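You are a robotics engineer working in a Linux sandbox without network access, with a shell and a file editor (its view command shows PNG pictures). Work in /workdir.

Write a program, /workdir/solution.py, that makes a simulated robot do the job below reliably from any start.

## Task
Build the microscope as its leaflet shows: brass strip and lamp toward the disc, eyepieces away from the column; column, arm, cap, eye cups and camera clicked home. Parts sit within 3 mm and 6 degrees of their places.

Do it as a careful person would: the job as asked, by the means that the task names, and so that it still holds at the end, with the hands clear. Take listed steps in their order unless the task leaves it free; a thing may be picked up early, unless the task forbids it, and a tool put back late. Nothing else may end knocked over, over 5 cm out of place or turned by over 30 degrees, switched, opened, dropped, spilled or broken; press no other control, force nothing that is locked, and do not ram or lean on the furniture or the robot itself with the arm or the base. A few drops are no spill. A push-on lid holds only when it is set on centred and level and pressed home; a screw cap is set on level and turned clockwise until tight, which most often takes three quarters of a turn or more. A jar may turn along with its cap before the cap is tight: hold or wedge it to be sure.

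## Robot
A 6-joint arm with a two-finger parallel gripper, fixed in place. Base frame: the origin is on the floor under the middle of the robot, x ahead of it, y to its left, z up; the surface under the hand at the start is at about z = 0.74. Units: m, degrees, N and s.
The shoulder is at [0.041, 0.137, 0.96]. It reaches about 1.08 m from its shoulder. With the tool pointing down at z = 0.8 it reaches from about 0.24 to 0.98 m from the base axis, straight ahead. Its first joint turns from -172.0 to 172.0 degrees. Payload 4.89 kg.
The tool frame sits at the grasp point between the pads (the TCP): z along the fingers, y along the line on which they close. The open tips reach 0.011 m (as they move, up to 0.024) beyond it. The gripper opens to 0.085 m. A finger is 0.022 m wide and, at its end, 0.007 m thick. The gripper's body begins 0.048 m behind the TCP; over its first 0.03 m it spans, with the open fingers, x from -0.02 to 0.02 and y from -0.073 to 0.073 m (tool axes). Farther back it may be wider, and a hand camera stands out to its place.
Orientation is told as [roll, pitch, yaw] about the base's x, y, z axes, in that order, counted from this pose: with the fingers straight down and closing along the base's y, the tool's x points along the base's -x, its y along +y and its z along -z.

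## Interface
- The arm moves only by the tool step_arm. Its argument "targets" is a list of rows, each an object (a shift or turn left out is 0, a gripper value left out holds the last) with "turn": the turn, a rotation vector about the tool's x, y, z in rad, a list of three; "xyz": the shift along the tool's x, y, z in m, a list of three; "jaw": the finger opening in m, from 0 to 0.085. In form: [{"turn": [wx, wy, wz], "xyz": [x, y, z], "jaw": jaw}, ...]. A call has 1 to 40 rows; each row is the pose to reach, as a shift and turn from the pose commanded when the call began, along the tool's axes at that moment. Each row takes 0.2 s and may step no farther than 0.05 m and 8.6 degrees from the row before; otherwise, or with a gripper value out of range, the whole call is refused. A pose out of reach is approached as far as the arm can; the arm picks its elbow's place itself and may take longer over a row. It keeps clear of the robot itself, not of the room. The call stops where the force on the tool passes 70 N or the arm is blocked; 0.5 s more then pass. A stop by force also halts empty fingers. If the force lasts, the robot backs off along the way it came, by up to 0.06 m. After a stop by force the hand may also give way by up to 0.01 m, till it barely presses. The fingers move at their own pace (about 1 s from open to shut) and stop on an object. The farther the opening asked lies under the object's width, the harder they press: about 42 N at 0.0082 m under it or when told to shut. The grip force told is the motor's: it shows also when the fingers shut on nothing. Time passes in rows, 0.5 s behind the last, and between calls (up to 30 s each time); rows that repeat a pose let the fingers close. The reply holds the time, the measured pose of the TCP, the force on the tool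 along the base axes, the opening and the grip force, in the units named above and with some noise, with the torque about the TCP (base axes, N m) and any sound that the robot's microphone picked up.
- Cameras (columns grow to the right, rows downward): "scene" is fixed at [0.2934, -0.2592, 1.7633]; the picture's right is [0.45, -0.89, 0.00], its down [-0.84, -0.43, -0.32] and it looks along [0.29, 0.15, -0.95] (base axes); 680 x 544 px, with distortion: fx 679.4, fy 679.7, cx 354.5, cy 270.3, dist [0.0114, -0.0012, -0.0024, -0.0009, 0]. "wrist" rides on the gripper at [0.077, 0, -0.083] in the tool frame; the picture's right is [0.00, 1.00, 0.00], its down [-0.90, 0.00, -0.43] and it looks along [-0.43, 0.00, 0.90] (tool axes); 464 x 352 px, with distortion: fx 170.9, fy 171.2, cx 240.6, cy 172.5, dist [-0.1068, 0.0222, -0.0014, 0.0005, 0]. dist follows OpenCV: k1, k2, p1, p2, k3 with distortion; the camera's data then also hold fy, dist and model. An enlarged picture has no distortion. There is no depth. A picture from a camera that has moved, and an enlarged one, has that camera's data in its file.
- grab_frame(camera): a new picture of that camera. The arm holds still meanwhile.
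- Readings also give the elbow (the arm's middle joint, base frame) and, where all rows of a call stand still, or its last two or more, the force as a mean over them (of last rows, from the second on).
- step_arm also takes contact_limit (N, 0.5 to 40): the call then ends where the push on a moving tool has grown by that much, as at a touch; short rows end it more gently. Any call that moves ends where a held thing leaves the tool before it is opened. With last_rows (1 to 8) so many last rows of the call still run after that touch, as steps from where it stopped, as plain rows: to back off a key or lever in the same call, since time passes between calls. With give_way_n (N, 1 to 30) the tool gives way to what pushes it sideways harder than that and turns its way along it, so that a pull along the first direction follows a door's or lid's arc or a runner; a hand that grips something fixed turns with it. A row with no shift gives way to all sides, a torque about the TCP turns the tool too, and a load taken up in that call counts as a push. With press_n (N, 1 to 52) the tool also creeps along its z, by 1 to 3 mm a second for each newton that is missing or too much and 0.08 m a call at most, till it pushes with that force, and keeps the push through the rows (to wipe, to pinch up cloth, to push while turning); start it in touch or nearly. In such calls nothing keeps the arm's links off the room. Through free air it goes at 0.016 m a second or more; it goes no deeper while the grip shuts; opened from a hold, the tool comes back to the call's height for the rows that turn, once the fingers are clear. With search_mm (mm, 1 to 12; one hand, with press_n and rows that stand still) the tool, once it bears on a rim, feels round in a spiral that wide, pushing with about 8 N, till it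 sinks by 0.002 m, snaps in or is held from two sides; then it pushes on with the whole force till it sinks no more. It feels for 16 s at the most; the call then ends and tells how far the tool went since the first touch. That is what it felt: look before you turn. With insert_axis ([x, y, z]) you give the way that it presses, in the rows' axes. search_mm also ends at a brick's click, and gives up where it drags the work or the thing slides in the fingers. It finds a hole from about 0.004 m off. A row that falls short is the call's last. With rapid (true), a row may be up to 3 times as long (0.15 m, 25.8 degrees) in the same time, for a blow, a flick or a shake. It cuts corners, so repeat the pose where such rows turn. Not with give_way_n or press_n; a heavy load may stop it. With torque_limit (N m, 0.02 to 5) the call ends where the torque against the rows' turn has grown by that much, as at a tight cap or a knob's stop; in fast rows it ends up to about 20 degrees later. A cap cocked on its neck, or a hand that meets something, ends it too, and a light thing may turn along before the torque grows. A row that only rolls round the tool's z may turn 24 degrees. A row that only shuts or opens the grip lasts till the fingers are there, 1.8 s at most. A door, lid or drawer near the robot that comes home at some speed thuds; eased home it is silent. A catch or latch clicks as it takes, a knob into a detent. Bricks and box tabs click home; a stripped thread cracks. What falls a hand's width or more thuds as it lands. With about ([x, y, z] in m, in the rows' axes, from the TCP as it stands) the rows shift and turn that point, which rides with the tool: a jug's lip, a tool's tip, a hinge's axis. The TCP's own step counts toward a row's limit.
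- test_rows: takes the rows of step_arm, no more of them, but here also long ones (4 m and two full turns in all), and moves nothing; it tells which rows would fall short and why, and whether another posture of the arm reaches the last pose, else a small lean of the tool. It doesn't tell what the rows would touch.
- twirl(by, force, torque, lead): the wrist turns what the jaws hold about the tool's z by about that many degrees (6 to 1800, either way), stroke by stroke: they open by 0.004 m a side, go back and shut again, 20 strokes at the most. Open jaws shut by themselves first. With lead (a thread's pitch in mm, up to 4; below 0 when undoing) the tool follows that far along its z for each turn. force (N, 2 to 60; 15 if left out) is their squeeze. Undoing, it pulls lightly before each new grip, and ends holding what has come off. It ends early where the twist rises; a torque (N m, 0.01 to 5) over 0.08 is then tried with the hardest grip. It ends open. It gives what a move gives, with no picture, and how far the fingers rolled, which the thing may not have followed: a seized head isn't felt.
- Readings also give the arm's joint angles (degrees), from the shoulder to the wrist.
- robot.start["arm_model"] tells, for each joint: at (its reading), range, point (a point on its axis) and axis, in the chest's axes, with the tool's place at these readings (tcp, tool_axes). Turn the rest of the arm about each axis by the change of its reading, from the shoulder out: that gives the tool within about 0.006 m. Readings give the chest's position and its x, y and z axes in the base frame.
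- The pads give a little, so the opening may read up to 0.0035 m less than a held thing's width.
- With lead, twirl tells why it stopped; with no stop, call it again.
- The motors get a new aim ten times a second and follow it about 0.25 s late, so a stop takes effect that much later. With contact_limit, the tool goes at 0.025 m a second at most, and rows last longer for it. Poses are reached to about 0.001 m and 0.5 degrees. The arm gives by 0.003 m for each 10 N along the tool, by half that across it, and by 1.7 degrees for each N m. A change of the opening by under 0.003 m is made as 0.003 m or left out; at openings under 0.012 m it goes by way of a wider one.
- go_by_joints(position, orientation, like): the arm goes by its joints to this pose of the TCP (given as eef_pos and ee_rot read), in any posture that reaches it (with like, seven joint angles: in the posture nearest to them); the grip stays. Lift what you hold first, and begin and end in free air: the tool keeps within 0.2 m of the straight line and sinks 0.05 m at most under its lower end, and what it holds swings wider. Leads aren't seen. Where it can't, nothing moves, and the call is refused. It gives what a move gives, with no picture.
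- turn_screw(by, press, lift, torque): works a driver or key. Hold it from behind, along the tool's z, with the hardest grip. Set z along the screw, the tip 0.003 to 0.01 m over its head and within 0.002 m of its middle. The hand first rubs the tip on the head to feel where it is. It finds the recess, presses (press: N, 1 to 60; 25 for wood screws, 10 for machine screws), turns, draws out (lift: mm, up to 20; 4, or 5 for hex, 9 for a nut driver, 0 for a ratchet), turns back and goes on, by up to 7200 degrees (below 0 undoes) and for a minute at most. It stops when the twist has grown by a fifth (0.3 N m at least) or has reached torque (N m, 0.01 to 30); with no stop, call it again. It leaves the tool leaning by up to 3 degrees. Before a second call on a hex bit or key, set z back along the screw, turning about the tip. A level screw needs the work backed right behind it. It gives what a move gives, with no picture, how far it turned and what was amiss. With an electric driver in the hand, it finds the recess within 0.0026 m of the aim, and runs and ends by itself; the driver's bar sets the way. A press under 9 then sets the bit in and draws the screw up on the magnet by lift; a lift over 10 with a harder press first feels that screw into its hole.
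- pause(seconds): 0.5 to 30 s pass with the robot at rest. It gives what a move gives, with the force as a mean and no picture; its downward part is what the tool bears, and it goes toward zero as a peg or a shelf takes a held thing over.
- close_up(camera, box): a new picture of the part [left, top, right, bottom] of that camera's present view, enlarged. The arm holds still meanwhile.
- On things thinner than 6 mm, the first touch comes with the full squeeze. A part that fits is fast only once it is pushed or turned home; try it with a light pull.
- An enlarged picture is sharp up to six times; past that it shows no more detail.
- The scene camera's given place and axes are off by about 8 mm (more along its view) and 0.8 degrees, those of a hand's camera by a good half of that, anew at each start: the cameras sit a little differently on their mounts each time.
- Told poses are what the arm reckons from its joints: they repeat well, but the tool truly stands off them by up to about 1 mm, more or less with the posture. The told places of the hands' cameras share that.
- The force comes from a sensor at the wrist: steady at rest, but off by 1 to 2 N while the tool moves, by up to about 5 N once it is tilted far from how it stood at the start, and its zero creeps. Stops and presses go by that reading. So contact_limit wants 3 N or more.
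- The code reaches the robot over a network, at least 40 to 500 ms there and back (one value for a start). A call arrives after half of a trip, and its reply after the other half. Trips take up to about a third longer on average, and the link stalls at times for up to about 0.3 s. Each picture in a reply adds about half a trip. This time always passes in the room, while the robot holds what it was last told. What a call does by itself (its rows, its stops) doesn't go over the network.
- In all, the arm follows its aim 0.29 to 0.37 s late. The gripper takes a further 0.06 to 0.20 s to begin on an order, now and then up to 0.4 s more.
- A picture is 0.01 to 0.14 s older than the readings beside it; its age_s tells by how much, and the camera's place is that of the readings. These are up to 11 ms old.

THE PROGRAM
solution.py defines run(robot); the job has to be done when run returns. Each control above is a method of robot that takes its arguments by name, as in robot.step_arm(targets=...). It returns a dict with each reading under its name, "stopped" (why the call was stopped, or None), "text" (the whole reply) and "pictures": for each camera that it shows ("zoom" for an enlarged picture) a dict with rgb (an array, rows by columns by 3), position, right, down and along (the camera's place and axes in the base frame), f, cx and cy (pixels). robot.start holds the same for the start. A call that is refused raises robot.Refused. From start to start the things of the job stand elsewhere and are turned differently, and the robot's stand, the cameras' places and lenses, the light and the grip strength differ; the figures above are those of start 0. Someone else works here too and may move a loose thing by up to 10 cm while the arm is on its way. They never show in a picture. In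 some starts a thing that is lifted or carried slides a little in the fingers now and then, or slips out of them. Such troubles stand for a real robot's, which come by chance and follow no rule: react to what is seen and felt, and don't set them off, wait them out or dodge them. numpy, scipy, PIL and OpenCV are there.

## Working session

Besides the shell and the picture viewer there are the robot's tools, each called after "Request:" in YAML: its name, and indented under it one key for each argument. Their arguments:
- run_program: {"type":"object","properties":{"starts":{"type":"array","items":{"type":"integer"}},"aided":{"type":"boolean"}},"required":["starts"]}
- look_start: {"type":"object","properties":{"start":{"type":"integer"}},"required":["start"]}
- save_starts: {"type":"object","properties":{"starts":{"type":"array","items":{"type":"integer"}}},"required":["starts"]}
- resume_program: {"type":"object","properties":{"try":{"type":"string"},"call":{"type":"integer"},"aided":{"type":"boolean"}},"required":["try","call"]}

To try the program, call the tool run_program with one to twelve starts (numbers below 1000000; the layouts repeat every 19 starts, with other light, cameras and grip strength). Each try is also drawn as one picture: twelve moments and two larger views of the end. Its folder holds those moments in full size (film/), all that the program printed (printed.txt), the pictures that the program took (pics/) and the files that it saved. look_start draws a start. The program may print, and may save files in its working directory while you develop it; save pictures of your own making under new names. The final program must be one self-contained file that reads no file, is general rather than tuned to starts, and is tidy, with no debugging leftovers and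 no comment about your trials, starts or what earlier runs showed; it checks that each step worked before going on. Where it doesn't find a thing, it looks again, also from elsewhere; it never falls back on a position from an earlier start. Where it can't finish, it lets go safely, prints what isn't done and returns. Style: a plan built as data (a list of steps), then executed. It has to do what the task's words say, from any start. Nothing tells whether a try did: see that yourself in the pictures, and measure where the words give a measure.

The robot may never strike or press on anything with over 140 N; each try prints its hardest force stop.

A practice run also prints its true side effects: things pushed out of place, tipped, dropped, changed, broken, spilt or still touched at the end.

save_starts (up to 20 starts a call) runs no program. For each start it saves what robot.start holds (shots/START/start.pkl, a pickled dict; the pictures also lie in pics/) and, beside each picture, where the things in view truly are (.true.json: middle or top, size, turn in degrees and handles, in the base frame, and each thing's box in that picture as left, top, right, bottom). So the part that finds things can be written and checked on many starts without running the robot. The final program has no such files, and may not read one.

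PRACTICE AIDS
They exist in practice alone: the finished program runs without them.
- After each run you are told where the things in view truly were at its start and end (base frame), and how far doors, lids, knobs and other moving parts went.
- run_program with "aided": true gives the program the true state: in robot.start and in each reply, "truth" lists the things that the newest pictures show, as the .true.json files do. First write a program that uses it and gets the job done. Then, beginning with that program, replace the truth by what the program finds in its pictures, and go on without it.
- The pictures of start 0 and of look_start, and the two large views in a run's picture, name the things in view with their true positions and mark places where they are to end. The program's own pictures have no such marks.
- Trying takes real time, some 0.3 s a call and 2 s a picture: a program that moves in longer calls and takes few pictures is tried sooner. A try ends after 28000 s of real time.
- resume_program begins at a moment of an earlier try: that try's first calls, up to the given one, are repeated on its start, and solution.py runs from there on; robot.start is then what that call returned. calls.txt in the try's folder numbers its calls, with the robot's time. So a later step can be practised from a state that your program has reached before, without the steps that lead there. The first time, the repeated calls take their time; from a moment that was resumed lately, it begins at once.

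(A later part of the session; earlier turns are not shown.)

```bash
cd /workdir && cat src/70_job.py
```

```text
# ---------------------------------------------------------------------------
# The plan
# ---------------------------------------------------------------------------

@dataclass(frozen=True)
class Step:
    """One part to build in: its pose on the foot, the part that takes it, how far the two overlap (mm),
    and the push that clicks it home (N)."""
    name: str
    kind: Kind
    home: np.ndarray
    onto: str
    overlap: float
    push: float = 0.0


HEAD_HOME = at(0, -20, 133)
EYEPIECE_HOMES = [HEAD_HOME @ mouth @ at(z=-20) for mouth in EYE_TUBES]
PLAN = [
    Step("stage disc", DISC, at(0, -20, 16), "foot", 3),
    Step("lamp", LAMP, at(64, -20, 16), "foot", 14),
    Step("column", COLUMN, at(0, 75, 16), "foot", 34, push=32),
    Step("sleeve", SLEEVE, at(0, 75, 50), "column", 156),
    Step("focus arm", ARM, at(0, 75, 95), "column", 111, push=32),
    Step("column cap", CAP, at(0, 75, 198), "column", 8, push=25),
    Step("zoom body", ZOOM, at(0, -20, 77), "focus arm", 42),
    Step("head", HEAD, HEAD_HOME, "zoom body", 14),
    Step("left eyepiece", EYEPIECE, EYEPIECE_HOMES[0], "head", 20),
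    Step("right eyepiece", EYEPIECE, EYEPIECE_HOMES[1], "head", 20),
    Step("left eye cup", CUP, EYEPIECE_HOMES[0] @ at(z=34), "left eyepiece", 8, push=18),
    Step("right eye cup", CUP, EYEPIECE_HOMES[1] @ at(z=34), "right eyepiece", 8, push=18),
    Step("camera adapter", ADAPTER, HEAD_HOME @ at(0, 12, 49), "head", 14),
    Step("camera", CAMERA, HEAD_HOME @ at(0, 12, 85), "camera adapter", 5, push=25),
]
ATTEMPTS = 8


# ---------------------------------------------------------------------------
# Carrying it out
# ---------------------------------------------------------------------------

class Mishap(Exception):
    """Something went wrong that a new attempt may mend."""


class Misplaced(Mishap):
    """Things are not where they were last seen."""


def slip_spread():
    """How far a part may have slid and turned between the pads, in the tool's axes."""
    return np.r_[np.array([5, 1, 5]) * MM, np.radians([2, 10, 4])]


def levelled(place, due, pivot):
    """The pose, turned about a point till its z is that of the due pose."""
    return pose(pivot, swing(place[:3, 2], due[:3, 2])) @ pose(-pivot) @ place


class Job:
    def __init__(self, robot):
        self.arm = Arm(robot)
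        self.camera = HandCamera(self.arm)
        self.scene = Scene()
        self.built = {"foot": self.scene.foot}
        self.held = None
        self.grasp = None

    # Moving and looking

    def carried(self, tool):
        return [(self.held.shape, tool @ inverse(self.grasp.tool))] if self.held else []

    def planner(self, thing, with_clutter=True):
        return Planner(self.arm.kinematics, self.scene, thing, with_clutter)

    def travel(self, target, jaw=None):
        arm, points = self.arm, hand_points(round(max(self.arm.jaw, jaw or 0) / MM))
        for shape, place in self.carried(pose()):
            points = np.r_[points, apply(place, shape.skin)]
        solids = self.scene.solids() + self.scene.clutter if self.scene.board is not None else []
        way = find_way(arm.kinematics, Obstacles(solids), arm.aim, target, points)
        if not arm.follow(way or [target], jaw):
            raise Misplaced("the arm was stopped on its way")
        log('  travel top', round(max([p[2, 3] for p in way] + [0]), 3), 'miss', show(target, self.arm.tool))  #DEV
        arm.sync()
        if np.linalg.norm((arm.tool - target)[:3, 3]) > 0.004:
            arm.slide(target)
            arm.sync()
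        self.check_hold()

    def look(self, points, least_zoom=1.0):
        view = self.camera.look(points, least_zoom)
        view.hand += self.carried(view.tool)
        return view

    def viewpoint(self, point, yaw, pitch, distance):
        """The tool pose from which the camera sees the point clear of the fingers."""
        turned = turn(Z, yaw) @ turn(Y, pitch) @ TOOL_DOWN
        sight = self.camera.mount[:3, 3] + distance * unit(self.camera.mount[:3, 2] + (0.12, 0, 0.05))
        return pose(point - apply(turned, sight)) @ turned

    def survey(self, second=False):
        """Views of the whole board from four places; a second survey takes other places."""
        board, views = self.scene.board, []
        hang = max([apply(place, shape.points)[:, 2].max() for shape, place in self.carried(pose())] + [0.02])
        ahead, pitch = (-0.04, -12) if second else (0.07, 0)
        stations = (-0.4, -0.15, 0.15, 0.4) if second else (-0.3, -0.1, 0.1, 0.3)
        for x in stations[::-1 if apply(inverse(board), self.arm.aim[:3, 3])[0] > 0 else 1]:
            self.travel(pose((*apply(board, (x, ahead, 0))[:2], 1.06 + hang)) @ turn(Y, pitch) @ TOOL_DOWN,
                        None if self.held else OPEN)
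            views.append(self.look(apply(board, [(x + dx, y, 0) for dx in (-0.27, 0, 0.27) for y in (-0.22, 0.28)]), 2.4))
        return views

    # Getting to know the table

    def explore(self):
        scene = self.scene
        self.find_board()
        for second in (False, True):
            views = self.survey(second)
            scene.foot.place = scene.find_foot(views, calibrate=True)
            if scene.foot.place is not None:
                break
        else:
            raise Mishap("the foot is not to be seen")
        self.calibrate(views)
        scene.fit_board(views)
        self.find_leaflet(views)
        column = next(thing for thing in scene.things if thing.kind is COLUMN)
        self.find_parts(views, {column: [scene.board @ COLUMN_HOLDER @ turn(Z, 90 * k) for k in range(4)]})

    def find_board(self):
        self.travel(moved(self.arm.aim, (1.2 - self.arm.aim[2, 3]) * Z), OPEN)
        views = []
        for y in (-0.05, 0.3, -0.4):
            self.travel(shift(0.55, y, 1.2) @ TOOL_DOWN)
            views.append(self.look(apply(shift(0.58, y, TABLE), grid(0.36, 0.72, 0.03).reshape(-1, 3))))
            self.scene.board = find_board(views)
            if self.scene.board is not None:
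                return
        raise Mishap("the work board is not to be seen")

    def calibrate(self, views):
        """Corrects the camera's mount from views of the foot all round."""
        foot, views = self.scene.foot, list(views)
        for yaw, pitch, distance in ((90, -20, 0.33), (0, 0, 0.3), (-90, -20, 0.33)):
            self.travel(self.viewpoint(foot.middle, yaw, pitch, distance))
            views.append(self.look(apply(foot.place, foot.shape.points), 3.0))
        foot.place = fit(FOOT.shape, foot.place, spread(5, 0.3, 0.02, 3), views, blurs=(5, 3, 2, 1, 0.5, 0, 0),
                         count=400, calibrate=True)
        log('  mount', show(self.camera.told_mount, self.camera.mount, axes=self.camera.told_mount), np.array([support(FOOT.shape, foot.place, [v]) for v in views]))  #DEV
        for v in views[-3:]: snap('calib', v, [(FOOT.shape, foot.place)])  #DEV

    def find_leaflet(self, views):
        scene = self.scene
        for x in (0.05, -0.15, 0.25):
            self.travel(pose((*apply(scene.board, (x, -0.02, 0))[:2], 1.16)) @ turn(Y, -28) @ TOOL_DOWN)
            space = [(x + dx, y, z) for dx in (-0.36, 0, 0.36) for y, z in ((0.13, 0), (0.33, 0.29))]
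            view = self.look(apply(scene.board, space))
            found = scene.find_leaflet(view, views)
            snap('leaflet', view, scene.leaflet)  #DEV
            if found:
                return

    def find_parts(self, views, hints):
        """Finds all loose parts in the views of a survey, and surveys from elsewhere if one is missing."""
        scene = self.scene
        loose = [thing for thing in scene.things if thing.home is None and thing is not self.held]
        for thing in loose:
            thing.place = None
        scene.find(loose, views, hints)
        if any(thing.place is None or thing.doubtful for thing in loose):
            views = views + self.survey(second=True)
            for thing in (t for t in loose if t.doubtful):
                hints[thing], thing.place = [thing.place], None
            scene.find(loose, views, hints)
        scene.find_clutter(views)
        for v in views: snap('survey', v, scene.solids() + scene.clutter)  #DEV

    def look_round(self, step):
        """Finds the foot and the loose parts anew."""
        scene, foot, views = self.scene, self.scene.foot, self.survey()
        others = [(t.shape, t.place) for t in self.built.values() if t is not foot]
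        quality, place = refit(FOOT.shape, foot.place, views, others, spread(1, 0.1, 0.02, 0.5), spread(6, 0.1, 0.02, 5))
        if quality < 0.55:
            place = scene.find_foot(views, calibrate=False)
        if place is not None:
            scene.carry_along(foot, place)
        hints = {thing: [] if thing.place is None else [thing.place] for thing in scene.things}
        for thing in (t for t in scene.things if t.kind is step.kind and t.place is None):
            hints[thing].append(self.seat(step))
        self.find_parts(views, hints)

    # Taking a part

    def seat(self, step, onto_place=None):
        onto = self.built[step.onto]
        return (onto.place if onto_place is None else onto_place) @ inverse(onto.home) @ step.home

    def goals(self, step):
        seat = self.seat(step)
        return [Goal(seat @ twin, seat[:3, 2], step.overlap * MM) for twin in step.kind.twins()]

    def misfit(self, step, place):
        """How far a pose is from the seat: (mm sideways, mm short, degrees tilted, degrees turned)."""
        seat = self.seat(step)
        off = max((inverse(seat) @ place @ twin for twin in step.kind.twins()), key=np.trace)
        return (np.hypot(*off[:2, 3]) / MM, off[2, 3] / MM, angle_between(off[:3, 2], Z),
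                abs(heading(off)) if step.kind.sides else 0.0)

    def started(self, step, place):
        """Whether a part in that pose is already partly in its seat."""
        sideways, short, tilted, turned = self.misfit(step, place)
        return sideways < 2 + short / 100 and short < step.overlap - 1 and tilted < 5 and turned < 5

    def choose(self, step):
        """The loose part for a step and how to take it: straight to its seat if that can be done."""
        things = [t for t in self.scene.things if t.kind is step.kind and t.home is None and t.place is not None]
        if not things:
            raise Misplaced(f"no {step.kind.name} is to be seen")
        goals = self.goals(step)
        for thing in things:
            if self.started(step, thing.place):
                nearest = max(goals, key=lambda goal: np.trace(inverse(goal.place) @ thing.place))
                return self.planner(thing).best([nearest]), True
        for with_clutter, direct in itertools.product((True, False), repeat=2):
            planners = [self.planner(thing, with_clutter) for thing in things]
            choice = min((p.best(goals) if direct else p.detour(goals) for p in planners), key=lambda c: c.cost)
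            if choice.grasp:
                return choice, direct
        raise Misplaced(f"the {step.kind.name} cannot be reached")

    def fetch(self, step):
        """Takes the part for a step in a grasp that suits its seat."""
        for _ in range(3):
            choice, direct = self.choose(step)
            if choice.grasp is None:
                break
            started = self.started(step, choice.thing.place)
            log(f'  plan {choice.cost:.2f} direct {direct} started {started} grasp', choice.grasp.tool[:3, 3] * 1000, choice.grasp.tool[:3, 2], round(choice.grasp.width, 4), 'pick', (choice.thing.place @ choice.grasp.tool)[:3, 2], 'put', (choice.goal.place @ choice.grasp.tool)[:3, 2], (choice.goal.place @ choice.grasp.tool)[:3, 0])  #DEV
            self.take(choice.thing, choice.grasp)
            if started:
                return
            self.lift()
            if direct:
                return
            self.set_down(choice.goal)
        raise Misplaced(f"no grasp on the {step.kind.name} suits its seat")

    def sight(self, thing):
        """Looks at a loose thing from close by and corrects its pose."""
        view, before = self.look(apply(thing.place, thing.shape.points)), thing.middle
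        usual = spread(1.5, 0.4, 0.2, 2) if thing.place[2, 2] > 0.99995 else spread(1.2, 0.8, 2, 2)
        quality, place = refit(thing.shape, thing.place, [view], self.scene.solids(thing), usual, spread(5, 1.5, 3, 10))
        snap('sight ' + thing.kind.name, view, [(thing.shape, place)])  #DEV
        if quality < 0.48:
            raise Misplaced(f"the {thing.kind.name} is no longer where it was")
        thing.place = place
        if np.linalg.norm(thing.middle - before) > 0.006:
            raise Mishap(f"the {thing.kind.name} has shifted")

    def take(self, thing, grasp):
        arm, name = self.arm, thing.kind.name
        self.travel(backed(thing.place @ grasp.tool, HOVER), grasp.opening)
        self.sight(thing)
        tool = thing.place @ grasp.tool
        arm.slide(backed(tool, 0.045))
        arm.sync(tool[:3, 2])
        way_in = [backed(tool, back * MM) for back in (40, 35, 30, 25, 20, 16, 12, 9, 6, 3, 0, 0)]
        if not arm.follow(way_in, contact_limit=6):
            arm.slide(backed(tool, HOVER))
            raise Misplaced(f"something is in the way of the {name}")
        arm.set_jaw(max(grasp.width - thing.kind.squeeze * MM, 0))
        log(f'  shut width {arm.jaw * 1000:.1f} of {grasp.width * 1000:.1f} force {arm.reading["finger_force"]}', arm.force, 'miss', show(tool, arm.tool))  #DEV
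        if not -0.0065 < arm.jaw - grasp.width < 0.004:
            arm.set_jaw(min(grasp.opening + 0.006, OPEN))
            arm.slide(backed(tool, HOVER))
            raise Misplaced(f"the fingers missed the {name}")
        self.held, self.grasp = thing, Grasp(inverse(thing.place) @ arm.tool, grasp.width, 0.0)
        thing.place = None

    def lift(self):
        if not self.arm.advance(0.04 * Z, 0.008):
            self.check_hold()
            raise Mishap(f"the {self.held.kind.name} did not come up")
        self.check_grip(spread(0.7, 0.4, 1.0, 1.5))

    def check_hold(self):
        if self.held and (self.arm.jaw < self.grasp.width - 0.0075 or self.arm.reading["finger_force"] < 2):
            name, self.held = self.held.kind.name, None
            raise Misplaced(f"the {name} slipped out of the fingers")

    def check_grip(self, usual, also=()):
        """Looks at the held thing, with some more points in the picture, and corrects the grasp."""
        self.check_hold()
        shape, others = self.held.shape, self.scene.solids()
        view = self.camera.look(np.array([*apply(self.arm.tool @ inverse(self.grasp.tool), shape.points), *also]), 3.0)
        quality, place = refit(shape, view.tool @ inverse(self.grasp.tool), [view], others, usual, slip_spread(), view.tool)
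        snap('grip ' + self.held.kind.name, view, [(shape, place)])  #DEV
        if quality < 0.4:
            self.grasp.cost = np.inf
            raise Mishap(f"the {self.held.kind.name} is not in the fingers as it should be")
        self.grasp.tool = inverse(place) @ view.tool
        view.hand += self.carried(view.tool)
        return view

    def let_go(self):
        """Opens the fingers and backs off; returns the thing that was held."""
        arm, thing = self.arm, self.held
        thing.place, self.held = arm.tool @ inverse(self.grasp.tool), None
        arm.set_jaw(self.grasp.release)
        arm.sync()
        arm.slide(backed(arm.aim, 0.05), 0.012)
        return thing

    def set_down(self, goal=None):
        """Lays the held thing down on the board, standing if that can be done."""
        arm, planner = self.arm, self.planner(self.held)
        as_held = pose(rotation=(arm.tool @ inverse(self.grasp.tool))[:3, :3])
        in_hand = Grasp(self.grasp.tool, self.grasp.width, 0.0)
        for rest in (pose(), *self.held.kind.rests, as_held):
            goal = goal or planner.best(planner.resting_goals(rest), in_hand).goal
        goal = goal or planner.resting_goals(as_held)[0]
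        self.travel(moved(goal.place @ self.grasp.tool, 0.04 * Z))
        if arm.advance(-0.03 * Z, 0.004, contact_limit=4):
            arm.advance(-0.025 * Z, 0.0015, contact_limit=4)
        self.let_go()

    # Building it in

    def measure(self, step, goal, views):
        """Looks at the held part and its seat together; returns the goal as it then seems to lie."""
        onto = self.built[step.onto]
        skin = apply(onto.place, onto.shape.skin)
        near = skin[np.linalg.norm(skin - goal.mouth, axis=1) < 0.06]
        views.append(self.check_grip(spread(0.4, 0.25, 0.5, 0.8), near))
        quality, place = refit(onto.shape, onto.place, views, self.scene.solids(onto), spread(1, 0.4, 0.25, 0.7),
                               spread(5, 1, 0.5, 5), onto.place)
        snap('seat ' + step.name, views[-1], [(onto.shape, place)])  #DEV
        if quality < 0.4:
            raise Misplaced(f"the {step.onto} is not where it was")
        change = levelled(place, onto.place, goal.mouth) @ inverse(onto.place)
        return Goal(change @ goal.place, goal.out, goal.way), change

    def line_up(self, step):
        """Brings the held part just over its seat; returns its goal."""
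        arm, views = self.arm, []
        due = self.planner(self.held, with_clutter=False).best(self.goals(step), self.grasp).goal
        if due is None:
            self.grasp.cost = np.inf
            raise Mishap(f"the grasp on the {step.kind.name} does not suit its seat")
        self.travel(moved(due.place @ self.grasp.tool, (due.way + 0.04) * due.out))
        goal, _ = self.measure(step, due, views)
        for _ in range(3):
            arm.slide(moved(goal.place @ self.grasp.tool, (goal.way + 0.014) * goal.out), 0.01)
            arm.sync(goal.out)
            goal, change = self.measure(step, due, views)
            if np.linalg.norm(np.cross((goal.place @ self.grasp.tool - arm.tool)[:3, 3], goal.out)) < 0.003:
                break
        self.scene.carry_along(self.built[step.onto], change @ self.built[step.onto].place)
        arm.slide(moved(goal.place @ self.grasp.tool, (goal.way + 0.008) * goal.out))
        arm.sync(goal.out)
        return goal

    def short_of(self, goal):
        """How far the held part still has to go."""
        middle = self.held.shape.middle
        return (apply(self.arm.tool @ inverse(self.grasp.tool), middle) - apply(goal.place, middle)) @ goal.out

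    def enter(self, goal):
        """Lowers the held part into the mouth of its seat, feeling for it if it catches on the rim."""
        arm, tool = self.arm, goal.place @ self.grasp.tool
        marks = goal.way + np.arange(6, -6.1, -1.5) * MM
        if not arm.follow([moved(tool, mark * goal.out) for mark in marks], contact_limit=5):
            self.check_hold()
            self.report('caught', goal)  #DEV
            if self.short_of(goal) > goal.way - min(2.5 * MM, goal.way / 2):
                arm.press(-goal.out, 10, rows=3, search_mm=3)
                self.report('search', goal)  #DEV
                arm.ease(-goal.out)

    def push_home(self, step, goal):
        """Lowers the held part onto its seat and presses it as hard as it takes."""
        arm, clicks = self.arm, self.clicks_before
        for _ in range(4):
            if self.short_of(goal) > 0.008:
                arm.advance((0.005 - self.short_of(goal)) * goal.out, 0.004, contact_limit=10)
                self.check_hold()
                self.report('slide', goal)  #DEV
        arm.advance(-(np.clip(self.short_of(goal), 0, 0.008) + 0.004) * goal.out, 0.0012, contact_limit=5)
        self.report('bottom', goal)  #DEV
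        if step.push:
            for force in (step.push, step.push + 8, step.push + 16):
                if (force == step.push or arm.clicks == clicks) and self.short_of(goal) < max(goal.way - 0.002, 0.004):
                    arm.press(-goal.out, force)
                    self.report('press', goal)  #DEV
        elif self.short_of(goal) > 0.0015:
            arm.press(-goal.out, 12)
            self.report('press', goal)  #DEV
        arm.ease(-goal.out)

    def report(self, tag, goal): log(f'  {tag}: left {self.short_of(goal) * 1000:.1f} of {goal.way * 1000:.0f}', show(goal.place @ self.grasp.tool, self.arm.tool, axes=goal.place), 'F', self.arm.force @ goal.place[:3, :3], f'w {self.arm.jaw * 1000:.1f}')  #DEV

    def withdraw(self, goal):
        self.arm.advance(max(goal.way + 0.02 - self.short_of(goal), 0.01) * goal.out, 0.005)
        self.arm.sync()

    def build_in(self, step):
        arm = self.arm
        place = arm.tool @ inverse(self.grasp.tool)
        if self.started(step, place):
            goal = max(self.goals(step), key=lambda goal: np.trace(inverse(goal.place) @ place))
        else:
            goal = self.line_up(step)
            self.clicks_before = arm.clicks
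            self.report('over', goal)  #DEV
            self.enter(goal)
        self.push_home(step, goal)
        self.check_grip(spread(0.5, 0.5, 0.5, 0.8))
        self.report('checked', goal)  #DEV
        clicked = arm.clicks > self.clicks_before
        if not (clicked if step.push else self.short_of(goal) < 0.002):
            self.withdraw(goal)
            raise Mishap(f"the {step.kind.name} did not go home")
        self.confirm(step, self.let_go())

    def confirm(self, step, thing):
        """Looks whether a part that has been let go sits in its place, and notes it as built in."""
        seat = self.seat(step)
        guess = seat if step.kind.sides != 1 else pose(seat[:3, 3], thing.place[:3, :3])
        view = self.look(apply(seat, thing.shape.points), 2.5)
        quality, thing.place = refit(thing.shape, levelled(guess, seat, seat[:3, 3]), [view], self.scene.solids(thing),
                                     spread(0.7, 0.4, 0.2, 1.0), spread(3, 5, 4, 5), seat)
        snap('done ' + step.name, view, [(thing.shape, thing.place)])  #DEV
        sideways, short, tilted, turned = self.misfit(step, thing.place)
        log('  misfit', np.array([quality, sideways, short, tilted, turned]), 'in foot frame', show(self.scene.foot.place @ step.home, thing.place, axes=self.scene.foot.place))  #DEV
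        if quality < 0.4:
            thing.place = None
            raise Misplaced(f"the {step.kind.name} is not in its place")
        if max(sideways, abs(short)) > 2.5 or max(tilted, turned) > 4:
            raise Mishap(f"the {step.kind.name} does not sit right")
        thing.place = levelled(thing.place, seat, thing.middle)
        thing.home, thing.base, self.built[step.name] = step.home, self.built[step.onto], thing

    def do(self, step):
        """Carries out a step; after a mishap it looks round, takes the part anew where needed, and goes on."""
        unsure, tries_in_hand, self.clicks_before = False, 0, self.arm.clicks
        for _ in range(ATTEMPTS):
            try:
                if unsure:
                    self.look_round(step)
                if self.held and (tries_in_hand >= 2 or self.grasp.cost == np.inf):
                    self.set_down()
                if not self.held:
                    tries_in_hand = 0
                    self.fetch(step)
                tries_in_hand += 1
                return self.build_in(step)
            except Mishap as mishap:
                print(f"{step.name}: {mishap}")
                log('MISHAP', mishap)  #DEV
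                unsure = isinstance(mishap, Misplaced)
        raise Mishap(f"the {step.name} could not be built in")

    def finish(self):
        """Puts down what is still held and takes the hand clear."""
        if self.held:
            try:
                self.set_down()
            except Mishap as mishap:
                print(mishap)
        self.arm.advance(max(1.1 - self.arm.aim[2, 3], 0.03) * Z)


def run(robot):
    job = Job(robot)
    try:
        job.explore()
        for step in PLAN:
            log('STEP', step.name, round(_time.process_time()))  #DEV
            job.do(step)
    except (Mishap, robot.Refused) as trouble:
        print(f"Stopped: {trouble}")
    job.finish()
    missing = [step.name for step in PLAN if step.name not in job.built]
    print("Not done: " + ", ".join(missing) if missing else "The microscope is built.")
```

```bash
cd /workdir && cat src/30_robot.py src/40_views.py src/50_fit.py
```

```text
# ---------------------------------------------------------------------------
# The robot: hand, kinematics and motion
# ---------------------------------------------------------------------------

OPEN = 0.085
TOOL_DOWN = np.diag([-1.0, 1.0, -1.0, 1.0])
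ROW_LIMIT = 40


def knuckle_of(jaw):
    """The joint of a finger with its link, as tool (y, z) in mm."""
    y = jaw / MM / 2 + 8
    return np.array([y, -79 + np.sqrt(60 ** 2 - (y - 13.2) ** 2)])


def tip_of(jaw):
    """How far the finger tips reach beyond the TCP."""
    return (knuckle_of(jaw)[1] + 43) * MM


def link(a, b, radius, half_x):
    """A bar with round ends between two points of the tool's y-z plane."""
    along = np.r_[0, unit(np.subtract(b, a))]
    place = pose(np.r_[0, np.add(a, b) / 2] * MM, np.c_[along, np.cross(X, along), X])
    return block(np.linalg.norm(np.subtract(b, a)) / 2 + radius, radius, radius, -half_x, half_x, DARK, place=place)


@functools.lru_cache(None)
def fingers_shape(jaw_mm):
    half, tip, knuckle = jaw_mm / 2, tip_of(jaw_mm * MM) / MM, knuckle_of(jaw_mm * MM)
    lean = np.arctan2(knuckle[0] - 13.2, knuckle[1] + 79)
    crank = (30.6, -85.5) + 31.7 * np.array([np.cos(0.555 - lean), np.sin(0.555 - lean)])
    heel = knuckle + (18, -7)
    finger = [block(11, 3.5, 0, tip - 37.5, tip, DARK, place=at(0, half + 3.5)),
              block(7.5, 3.8, 0, tip - 43, tip - 6, DARK, place=at(0, half + 10.8)),
              link((13.2, -79), knuckle, 6.5, 17.5), link(knuckle, heel, 7, 13.5), link(heel, crank, 7, 13.5)]
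    mirrored = [Loft(loft.rings, turn(Z, 180) @ loft.place) for loft in finger]
    palm = Loft([(0, 0, 0, -104, DARK), (19.5, 42, 3, -104, DARK), (19.5, 42, 3, -82, DARK),
                 (15, 17, 3, -48, DARK), (0, 0, 0, -48, DARK)])
    return Shape(*finger, *mirrored, palm)


HAND_BODY = Shape(
    lathe((0, -200, DARK), (39, -200, DARK), (39, -102, DARK), (0, -102, DARK)),
    block(11, 19, 0, -126, -84, DARK, place=at(-46)),
    block(14, 14, 0, -28, 1, DARK, place=at(77, 0, -83) @ turn(Y, -25.5)),
    block(22, 7, 0, -7, 7, DARK, place=at(54, 0, -116) @ turn(Y, -20)))
PAD_POINTS = 96


@functools.lru_cache(None)
def hand_points(jaw_mm):
    """Points all over the hand, in the tool frame, those of the pads first."""
    shape, tip = fingers_shape(jaw_mm), tip_of(jaw_mm * MM)
    pads = [(x * MM, side * (jaw_mm / 2 + y) * MM, tip - z * MM) for side in (1, -1) for y in (0, 7)
            for x in (-11, -4, 4, 11) for z in (0, 6, 12, 19, 28, 37)]
    links = np.r_[shape.surface(800), HAND_BODY.surface(500)]
    return np.r_[pads, links[links[:, 2] < tip - 12 * MM]]


class Kinematics:
    """Closed-form joints of the arm, in the posture (elbow up, wrist unflipped) in which it starts."""

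    def __init__(self, start):
        model = start["arm_model"]
        points, axes = np.array(model["point"]), np.array(model["axis"])
        side = axes[1]
        self.base = points[0] + start["chest position"]
        self.offset = (points[6] - points[0]) @ side
        flat = points - np.outer(points @ side, side)
        self.upper, self.fore = np.linalg.norm(flat[3] - flat[1]), np.linalg.norm(flat[4] - flat[3])
        centre = points[5] + axes[5] * ((points[6] - points[5]) @ axes[5])
        self.wrist, self.tool = np.linalg.norm(centre - points[5]), np.linalg.norm(model["tcp"] - centre)
        self.ranges = np.array(model["range"])[[0, 1, 3, 4, 5, 6]]

    def _wrist_frame(self, position, pointing):
        centre = position - self.tool * pointing - self.base
        turned = np.arctan2(centre[1], centre[0]) - np.arcsin(min(1.0, self.offset / np.hypot(*centre[:2])))
        out, side = np.array([np.cos(turned), np.sin(turned), 0]), np.array([-np.sin(turned), np.cos(turned), 0])
        pitch = np.arctan2(-pointing @ out, -pointing[2])
        return centre, turned, out, side, pitch, np.cos(pitch) * out - np.sin(pitch) * Z

    def roll(self, tool):
        link_axis = self._wrist_frame(tool[:3, 3], tool[:3, 2])[-1]
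        return np.degrees(np.arctan2(tool[:3, 0] @ np.cross(link_axis, tool[:3, 2]), -tool[:3, 0] @ link_axis))

    def with_roll(self, position, pointing, roll):
        x = -self._wrist_frame(position, pointing)[-1]
        return pose(position, np.c_[x, np.cross(pointing, x), pointing]) @ turn(Z, roll)

    def solve(self, tool):
        """(degrees left to the nearest limit, balls (x, y, z, radius) that cover wrist and forearm)."""
        centre, turned, out, side, pitch, link_axis = self._wrist_frame(tool[:3, 3], tool[:3, 2])
        joint = centre - self.wrist * link_axis
        ahead, up = joint @ out, joint[2]
        cosine = (ahead ** 2 + up ** 2 - self.upper ** 2 - self.fore ** 2) / (2 * self.upper * self.fore)
        elbow = np.arccos(np.clip(cosine, -1, 1))
        shoulder = np.arctan2(ahead, up) - np.arctan2(self.fore * np.sin(elbow), self.upper + self.fore * np.cos(elbow))
        sideways = np.degrees(np.arcsin(np.clip(-tool[:3, 2] @ side, -1, 1)))
        joints = np.r_[np.degrees([turned, shoulder, elbow, shoulder + elbow - pitch]), 90 + sideways, self.roll(tool)]
        room = min((joints - self.ranges[:, 0]).min(), (self.ranges[:, 1] - joints).min(),
                   joints[2] - 14, 72 - abs(sideways), 215 - joints[3])
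        bend = self.upper * (np.sin(shoulder) * out + np.cos(shoulder) * Z)
        end = joint - self.offset * side
        balls = [(centre, 0.06), (centre + 0.03 * link_axis, 0.05), (joint, 0.06), (joint - 0.05 * link_axis, 0.05),
                 (end, 0.06), ((end + joint) / 2, 0.05), *((end + (bend - end) * k / 5, 0.055) for k in range(1, 5))]
        return room, np.array([np.r_[self.base + point, radius] for point, radius in balls])

    def between(self, a, b, step=0.02, degrees=6.0):
        """Poses from a to b, straight in place and even in the last joint; a itself is left out."""
        first, last = self.roll(a), self.roll(b)
        lean = vector_of(swing(a[:3, 2], b[:3, 2]))

        def pose_at(s):
            return self.with_roll(a[:3, 3] + s * (b[:3, 3] - a[:3, 3]), rotation_of(s * lean) @ a[:3, 2],
                                  first + s * (last - first))
        probes = [pose_at(s) for s in np.linspace(0, 1, 7)]
        fastest = 6 * max(np.degrees(np.linalg.norm(vector_of(inverse(p) @ q))) for p, q in zip(probes, probes[1:]))
        count = int(np.ceil(max(np.linalg.norm(b[:3, 3] - a[:3, 3]) / step, fastest / degrees, 1)))
        return [pose_at(k / count) for k in range(1, count + 1)]


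def straight(a, b, step=0.02, degrees=6.0):
    """Poses from a to b by the shortest shift and turn; a itself is left out."""
    change = twist(inverse(a) @ b)
    count = int(np.ceil(max(np.linalg.norm(change[:3]) / step, np.degrees(np.linalg.norm(change[3:])) / degrees, 1)))
    return [nudged(a, change * k / count) for k in range(1, count + 1)]


class Arm:
    """Moves the tool through poses of the base frame. Rows count from the pose last commanded,
    which is reckoned along in `aim`."""

    def __init__(self, robot):
        self.robot = robot
        self.kinematics = Kinematics(robot.start)
        self.reading = robot.start
        self.aim = self.tool
        self.clicks = 0

    @property
    def tool(self):
        turned = Rotation.from_euler("xyz", self.reading["ee_rot"], degrees=True).as_matrix()
        return pose(self.reading["eef_pos"], turned) @ TOOL_DOWN

    @property
    def jaw(self):
        return float(np.clip(self.reading["width"], 0, OPEN))

    @property
    def force(self):
        return np.array(self.reading["force"])

    def _note(self, reading):
        self.reading = reading
        heard = reading["text"].partition("heard")[2]
        self.clicks += "snap" in heard or "click" in heard
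        _DEV['t'] = reading['time']  #DEV
        extra = [l for l in reading['text'].split('\n') if l.split(':')[0] not in ('time', 'eef_pos', 'ee_rot', 'force', 'mean force', 'wrist_torque', 'width', 'finger_force', 'joint angles', 'elbow', 'chest position', 'chest axes') and 'joints allow' not in l and 'as much as was asked' not in l and l.strip()]  #DEV
        if extra: log('      >>', ' / '.join(extra)[:300], self.force)  #DEV

    def follow(self, poses, jaw=None, **options):
        """Runs the poses as rows; tells whether they all ran."""
        for first in range(0, len(poses), ROW_LIMIT):
            part = poses[first:first + ROW_LIMIT]
            changes = [twist(inverse(self.aim) @ p) for p in part]
            rows = [{"xyz": c[:3].tolist(), "turn": c[3:].tolist(), **({} if jaw is None else {"jaw": float(jaw)})}
                    for c in changes]
            self._note(self.robot.step_arm(targets=rows, **options))
            if self.reading["stopped"] or "press_n" in options:
                self.aim = self.tool
                return not self.reading["stopped"]
            self.aim = part[-1]
        return True

    def slide(self, target, step=0.02, **options):
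        return self.follow(straight(self.aim, target, step) + [target], **options)

    def advance(self, offset, step=0.02, **options):
        return self.slide(moved(self.aim, offset), step, **options)

    def sync(self, along=(0, 0, 0)):
        """Takes the measured pose for the aim, but for the little that it lags along the last move."""
        tool, along = self.tool, np.asarray(along, float)
        self.aim = moved(tool, along * np.clip((self.aim - tool)[:3, 3] @ along, -0.7 * MM, 0.7 * MM))

    def press(self, direction, force, rows=8, **options):
        axis = (direction @ self.aim[:3, :3]).tolist()
        return self.follow([self.aim] * rows, press_n=force, insert_axis=axis, **options)

    def ease(self, direction):
        """Backs off till the tool hardly pushes along the direction."""
        for _ in range(4):
            push = -self.force @ direction
            if push > 5:
                self.follow([moved(self.aim, -direction * max(push * 0.25, 1.5) * MM)] * 4)

    def set_jaw(self, jaw):
        self.follow([self.aim] * 3, jaw)


# ---------------------------------------------------------------------------
# Pictures from the hand camera
# ---------------------------------------------------------------------------

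def camera_of(picture):
    u, _, vt = np.linalg.svd(np.c_[picture["right"], picture["down"], picture["along"]])
    return pose(picture["position"], u @ vt)


def distorted_pixels(picture, camera, points):
    """Where points fall in a camera's plain picture."""
    local = apply(inverse(camera), points)
    flat = np.clip(local[:, :2] / np.maximum(local[:, 2:], 1e-3), -1.7, 1.7)
    square = np.minimum((flat ** 2).sum(1, keepdims=True), 3.0)
    k1, k2 = picture.get("dist", (0, 0))[:2]
    return flat * (1 + k1 * square + k2 * square ** 2) * picture["f"] + (picture["cx"], picture["cy"])


class HandCamera:
    """Takes enlarged pictures and holds the camera's place on the tool, which calibration corrects."""

    def __init__(self, arm):
        self.arm = arm
        self.plain = arm.robot.start["pictures"]["wrist"]
        self.size = np.array(self.plain["rgb"].shape[1::-1])
        self.told_mount = inverse(arm.tool) @ camera_of(self.plain)
        self.mount = self.told_mount.copy()
        self.green = np.array([85.0, 120.0, 102.0])

    def look(self, points, least_zoom=1.0, margin=4):
        """A view that holds the points, pieced together from several pictures where `least_zoom` needs it."""
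        pixels = distorted_pixels(self.plain, self.arm.tool @ self.mount, points)
        low, high = pixels.min(0) - margin, pixels.max(0) + margin
        grow = np.maximum(self.size / 6 - (high - low), 0) / 2
        low = np.clip(low - grow, 0, self.size * 5 / 6)
        high = np.clip(high + grow, low + self.size / 6, self.size)
        counts = np.ceil((high - low) * least_zoom / self.size).astype(int)
        cell = (high - low) / counts
        tiles = []
        for index in itertools.product(*map(range, counts)):
            overlap = 5 * (counts > 1)
            box = np.r_[np.maximum(low + cell * index - overlap, 0), np.minimum(low + cell * index + cell + overlap, self.size)]
            tiles.append(self.arm.robot.close_up(camera="wrist", box=[int(v) for v in box])["pictures"]["zoom"])
        tool = pose(self.arm.tool[:3, 3], camera_of(tiles[0])[:3, :3] @ self.told_mount[:3, :3].T)
        return View(tiles, tool, self.arm.jaw, self)


class View:
    """An undistorted picture with the tool pose and finger opening at which it was taken."""

    def __init__(self, tiles, tool, jaw, camera):
        self.tool, self.source = tool, camera
        self.hand = [(fingers_shape(round(jaw / MM)), tool)]
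        self.jaw = jaw  #DEV
        self.f = float(np.median([tile["f"] for tile in tiles]))
        scales = [self.f / tile["f"] for tile in tiles]
        starts = [-scale * np.array([tile["cx"], tile["cy"]]) for scale, tile in zip(scales, tiles)]
        ends = [start + scale * np.array(tile["rgb"].shape[1::-1]) for start, scale, tile in zip(starts, scales, tiles)]
        self.centre = -np.min(starts, 0)
        self.size = np.round(np.max(ends, 0) + self.centre).astype(int)
        total, cover = (np.zeros((*self.size[::-1], n), np.float32) for n in (3, 1))
        for tile, scale, start in zip(tiles, scales, starts):
            warp = np.c_[scale * np.eye(2), start + self.centre]
            weight = cv2.warpAffine(np.ones(tile["rgb"].shape[:2], np.float32), warp, self.size)[..., None] > 0.99
            piece = weight * cv2.warpAffine(tile["rgb"].astype(np.float32), warp, self.size)
            shared = (weight & (cover > 0))[..., 0] & (piece.max(2) < 245)
            if shared.sum() > 100:
                piece *= (total[shared] / cover[shared]).sum(0) / piece[shared].sum(0)
            total += piece
            cover += weight
        self.rgb = total / np.maximum(cover, 1)
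        self.known = cv2.erode((cover[..., 0] > 0).astype(np.uint8), np.ones((7, 7)), borderValue=0)
        self.smooth = cv2.GaussianBlur(16 * np.sqrt(self.rgb + 6), (0, 0), 0.8)
        self.grain = 3.0

    @property
    def camera(self):
        return self.tool @ self.source.mount

    @property
    def eye(self):
        return self.camera[:3, 3]

    def pixels(self, points):
        local = apply(inverse(self.camera), points)
        return self.centre + self.f * local[..., :2] / np.maximum(local[..., 2:], 1e-3)

    def may_show(self, centre, radius):
        depth = apply(inverse(self.camera), centre)[2]
        pixel, reach = self.pixels(centre), self.f * radius / max(depth, 1e-3)
        return depth > 0 and (pixel > -reach).all() and (pixel < self.size + reach).all()

    def read(self, image, pixels):
        """The image's values at the nearest pixels; its rim's values outside it."""
        column, row = (np.clip(pixels[..., k] + 0.5, 0, self.size[k] - 1).astype(np.int32) for k in (0, 1))
        return image[row, column]

    def shows(self, points):
        return self.read(self.known, self.pixels(points)) > 0

    def hidden(self, points, others):
        """Which points are out of the picture, or behind the hand or one of the (shape, pose) pairs."""
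        out = ~self.shows(points)
        for shape, place in [*self.hand, *others]:
            back = inverse(place)
            out |= shape.hides(apply(back, self.eye), apply(back, points))
        return out


# ---------------------------------------------------------------------------
# Fitting a shape to the edges in pictures
# ---------------------------------------------------------------------------

def spread(sideways, along, tilt, spin):
    """How far a pose may be off (mm and degrees) across, along and about the z axis."""
    return np.r_[np.array([sideways, sideways, along]) * MM, np.radians([tilt, tilt, spin])]


MOUNT_SPREAD = spread(5, 7, 1, 1)
POSTURE_SPREAD = 0.25 * MM
POINT_NOISE = 1.2


def edge_peaks(view, pixels, normals, reach):
    """The offsets along the normals at which the picture has edges, and how clear each one is."""
    offsets = np.arange(-reach - 1, reach + 1.01, 0.5)
    lines = pixels[:, None] + offsets[:, None] * normals[:, None]
    along = normals[:, None, ::-1] * (1, -1)
    profile = sum(cv2.remap(view.smooth, (lines + k * along).astype(np.float32), None, cv2.INTER_LINEAR,
                            borderMode=cv2.BORDER_REPLICATE) for k in (-1.5, 0, 1.5)) / 3
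    slope = np.sqrt(((profile[:, 2:] - profile[:, :-2]) ** 2).mean(2))
    before, peak, after = slope[:, :-2], slope[:, 1:-1], slope[:, 2:]
    refined = np.clip(0.25 * (before - after) / np.minimum(before - 2 * peak + after, -1e-6), -0.25, 0.25)
    return offsets[2:-2] + refined, ((peak >= before) & (peak > after)) * peak ** 2 / (peak ** 2 + view.grain ** 2)


class Sighting:
    """A shape's visible edges in one view, with the picture's edges that lie near them."""

    def __init__(self, view, shape, place, others, count, blur):
        eye = apply(inverse(place), view.eye)
        edges, points, directions = shape.outline(eye, count, lambda points: view.shows(apply(place, points)))
        points, directions = apply(place, points), directions @ place[:3, :3].T
        seen = ~view.hidden(points, others)
        self.view, self.points = view, points[seen]
        if not seen.any():
            return
        camera, pixels = view.camera, view.pixels(self.points)
        normals = unit(view.pixels(self.points + 1e-4 * directions[seen]) - pixels)[:, ::-1] * (1, -1)
        depth = apply(inverse(camera), self.points)[:, 2:]
        self.gradient = np.c_[normals * view.f, -((pixels - view.centre) * normals).sum(1)] / depth @ camera[:3, :3].T
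        self.blur = max(blur * view.f / depth.mean(), 1.0)
        self.offsets, self.clarity = edge_peaks(view, pixels, normals, int(2.5 * self.blur + 2))
        self.weights = shape.contrasts(eye, edges[seen])

    def jacobian(self, frame):
        """How the edges move along their normals as the shape shifts and turns in that frame."""
        gradient = self.gradient @ frame[:3, :3]
        return np.c_[gradient, np.cross(apply(inverse(frame), self.points), gradient)]

    def match(self, expected):
        """For each point, where the picture's edge seems to be and how sure that is."""
        likely = self.clarity * np.exp(-0.5 * ((self.offsets - expected[:, None]) / self.blur) ** 2)
        total = likely.sum(1)
        return (likely * self.offsets).sum(1) / (total + 1e-9), total / (total + 0.15)

    def support(self):
        return (self.clarity * np.exp(-0.5 * (self.offsets / (1.3 * self.blur)) ** 2)).max(1)


def sightings(views, shape, place, others, count, blur):
    middle = apply(place, shape.middle)
    near = [view for view in views if view.may_show(middle, shape.radius)]
    seen = (Sighting(view, shape, place, others, count, blur) for view in near)
    return [s for s in seen if len(s.points) > count / 12]


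def fit(shape, guess, doubt, views, others=(), blurs=(2, 1, 0.5, 0.25, 0), axes=None, count=220, calibrate=False):
    """The pose near `guess` that lays the shape's edges on those of the views. `doubt` is the guess's
    spread in `axes` (the base's if left out); with `calibrate` the camera's mount is corrected too."""
    frame = pose(apply(guess, shape.middle), None if axes is None else axes[:3, :3])
    place, camera = guess, views[0].source
    doubts = np.r_[doubt, MOUNT_SPREAD if calibrate else np.full(6, 1e-9), np.full(3 * len(views), POSTURE_SPREAD)]
    state = np.zeros(len(doubts))
    for blur in blurs:
        seen = sightings(views, shape, place, others, count, blur * MM)
        if not seen:
            break
        pivot = pose(apply(place, shape.middle), frame[:3, :3])
        jacobians = []
        for s in seen:
            jacobian = np.zeros((len(s.points), len(doubts)))
            jacobian[:, :6], jacobian[:, 6:12] = s.jacobian(pivot), -s.jacobian(s.view.camera)
            first = 12 + 3 * views.index(s.view)
            jacobian[:, first:first + 3] = s.gradient * (len(seen) > 1)
            jacobians.append(jacobian * doubts)
        step = np.r_[np.zeros(12), state[12:]]
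        state[12:] = 0
        for _ in range(5):
            information, pull = np.eye(len(doubts)), -state
            for s, jacobian in zip(seen, jacobians):
                target, sureness = s.match(jacobian @ step)
                weighted = jacobian.T * (sureness * s.weights / (POINT_NOISE * s.blur) ** 2)
                information, pull = information + weighted @ jacobian, pull + weighted @ target
            step = np.linalg.solve(information, pull)
        state += step
        place = nudged(pivot, (step * doubts)[:6]) @ inverse(pivot) @ place
        if calibrate:
            camera.mount = nudged(camera.mount, (step * doubts)[6:12])
    return place


def support(shape, place, views, others=(), blur=0.3):
    """The share of the shape's visible edges that the views show; 0 where it is out of sight."""
    seen = sightings(views, shape, place, others, 200, blur * MM)
    return sum(s.support() @ s.weights for s in seen) / (sum(s.weights.sum() for s in seen) + 1e-9)


def refit(shape, guess, views, others, usual, wide, axes=None):
    """(support, pose) of a shape that is most likely within `usual` of the guess, and at worst within `wide`."""
    near = fit(shape, guess, usual, views, others, (1, 0.5, 0.25, 0, 0), axes, 320)
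    far = fit(shape, guess, wide, views, others, (4, 2.5, 1.5, 0.8, 0.4, 0, 0), axes, 320)
    near_support, far_support = (support(shape, place, views, others) for place in (near, far))
    log(f'    refit near {near_support:.2f} {show(guess, near, shape, axes)} far {far_support:.2f} {show(guess, far, shape, axes)}')  #DEV
    return (near_support, near) if near_support > far_support - 0.05 else (far_support, far)
```

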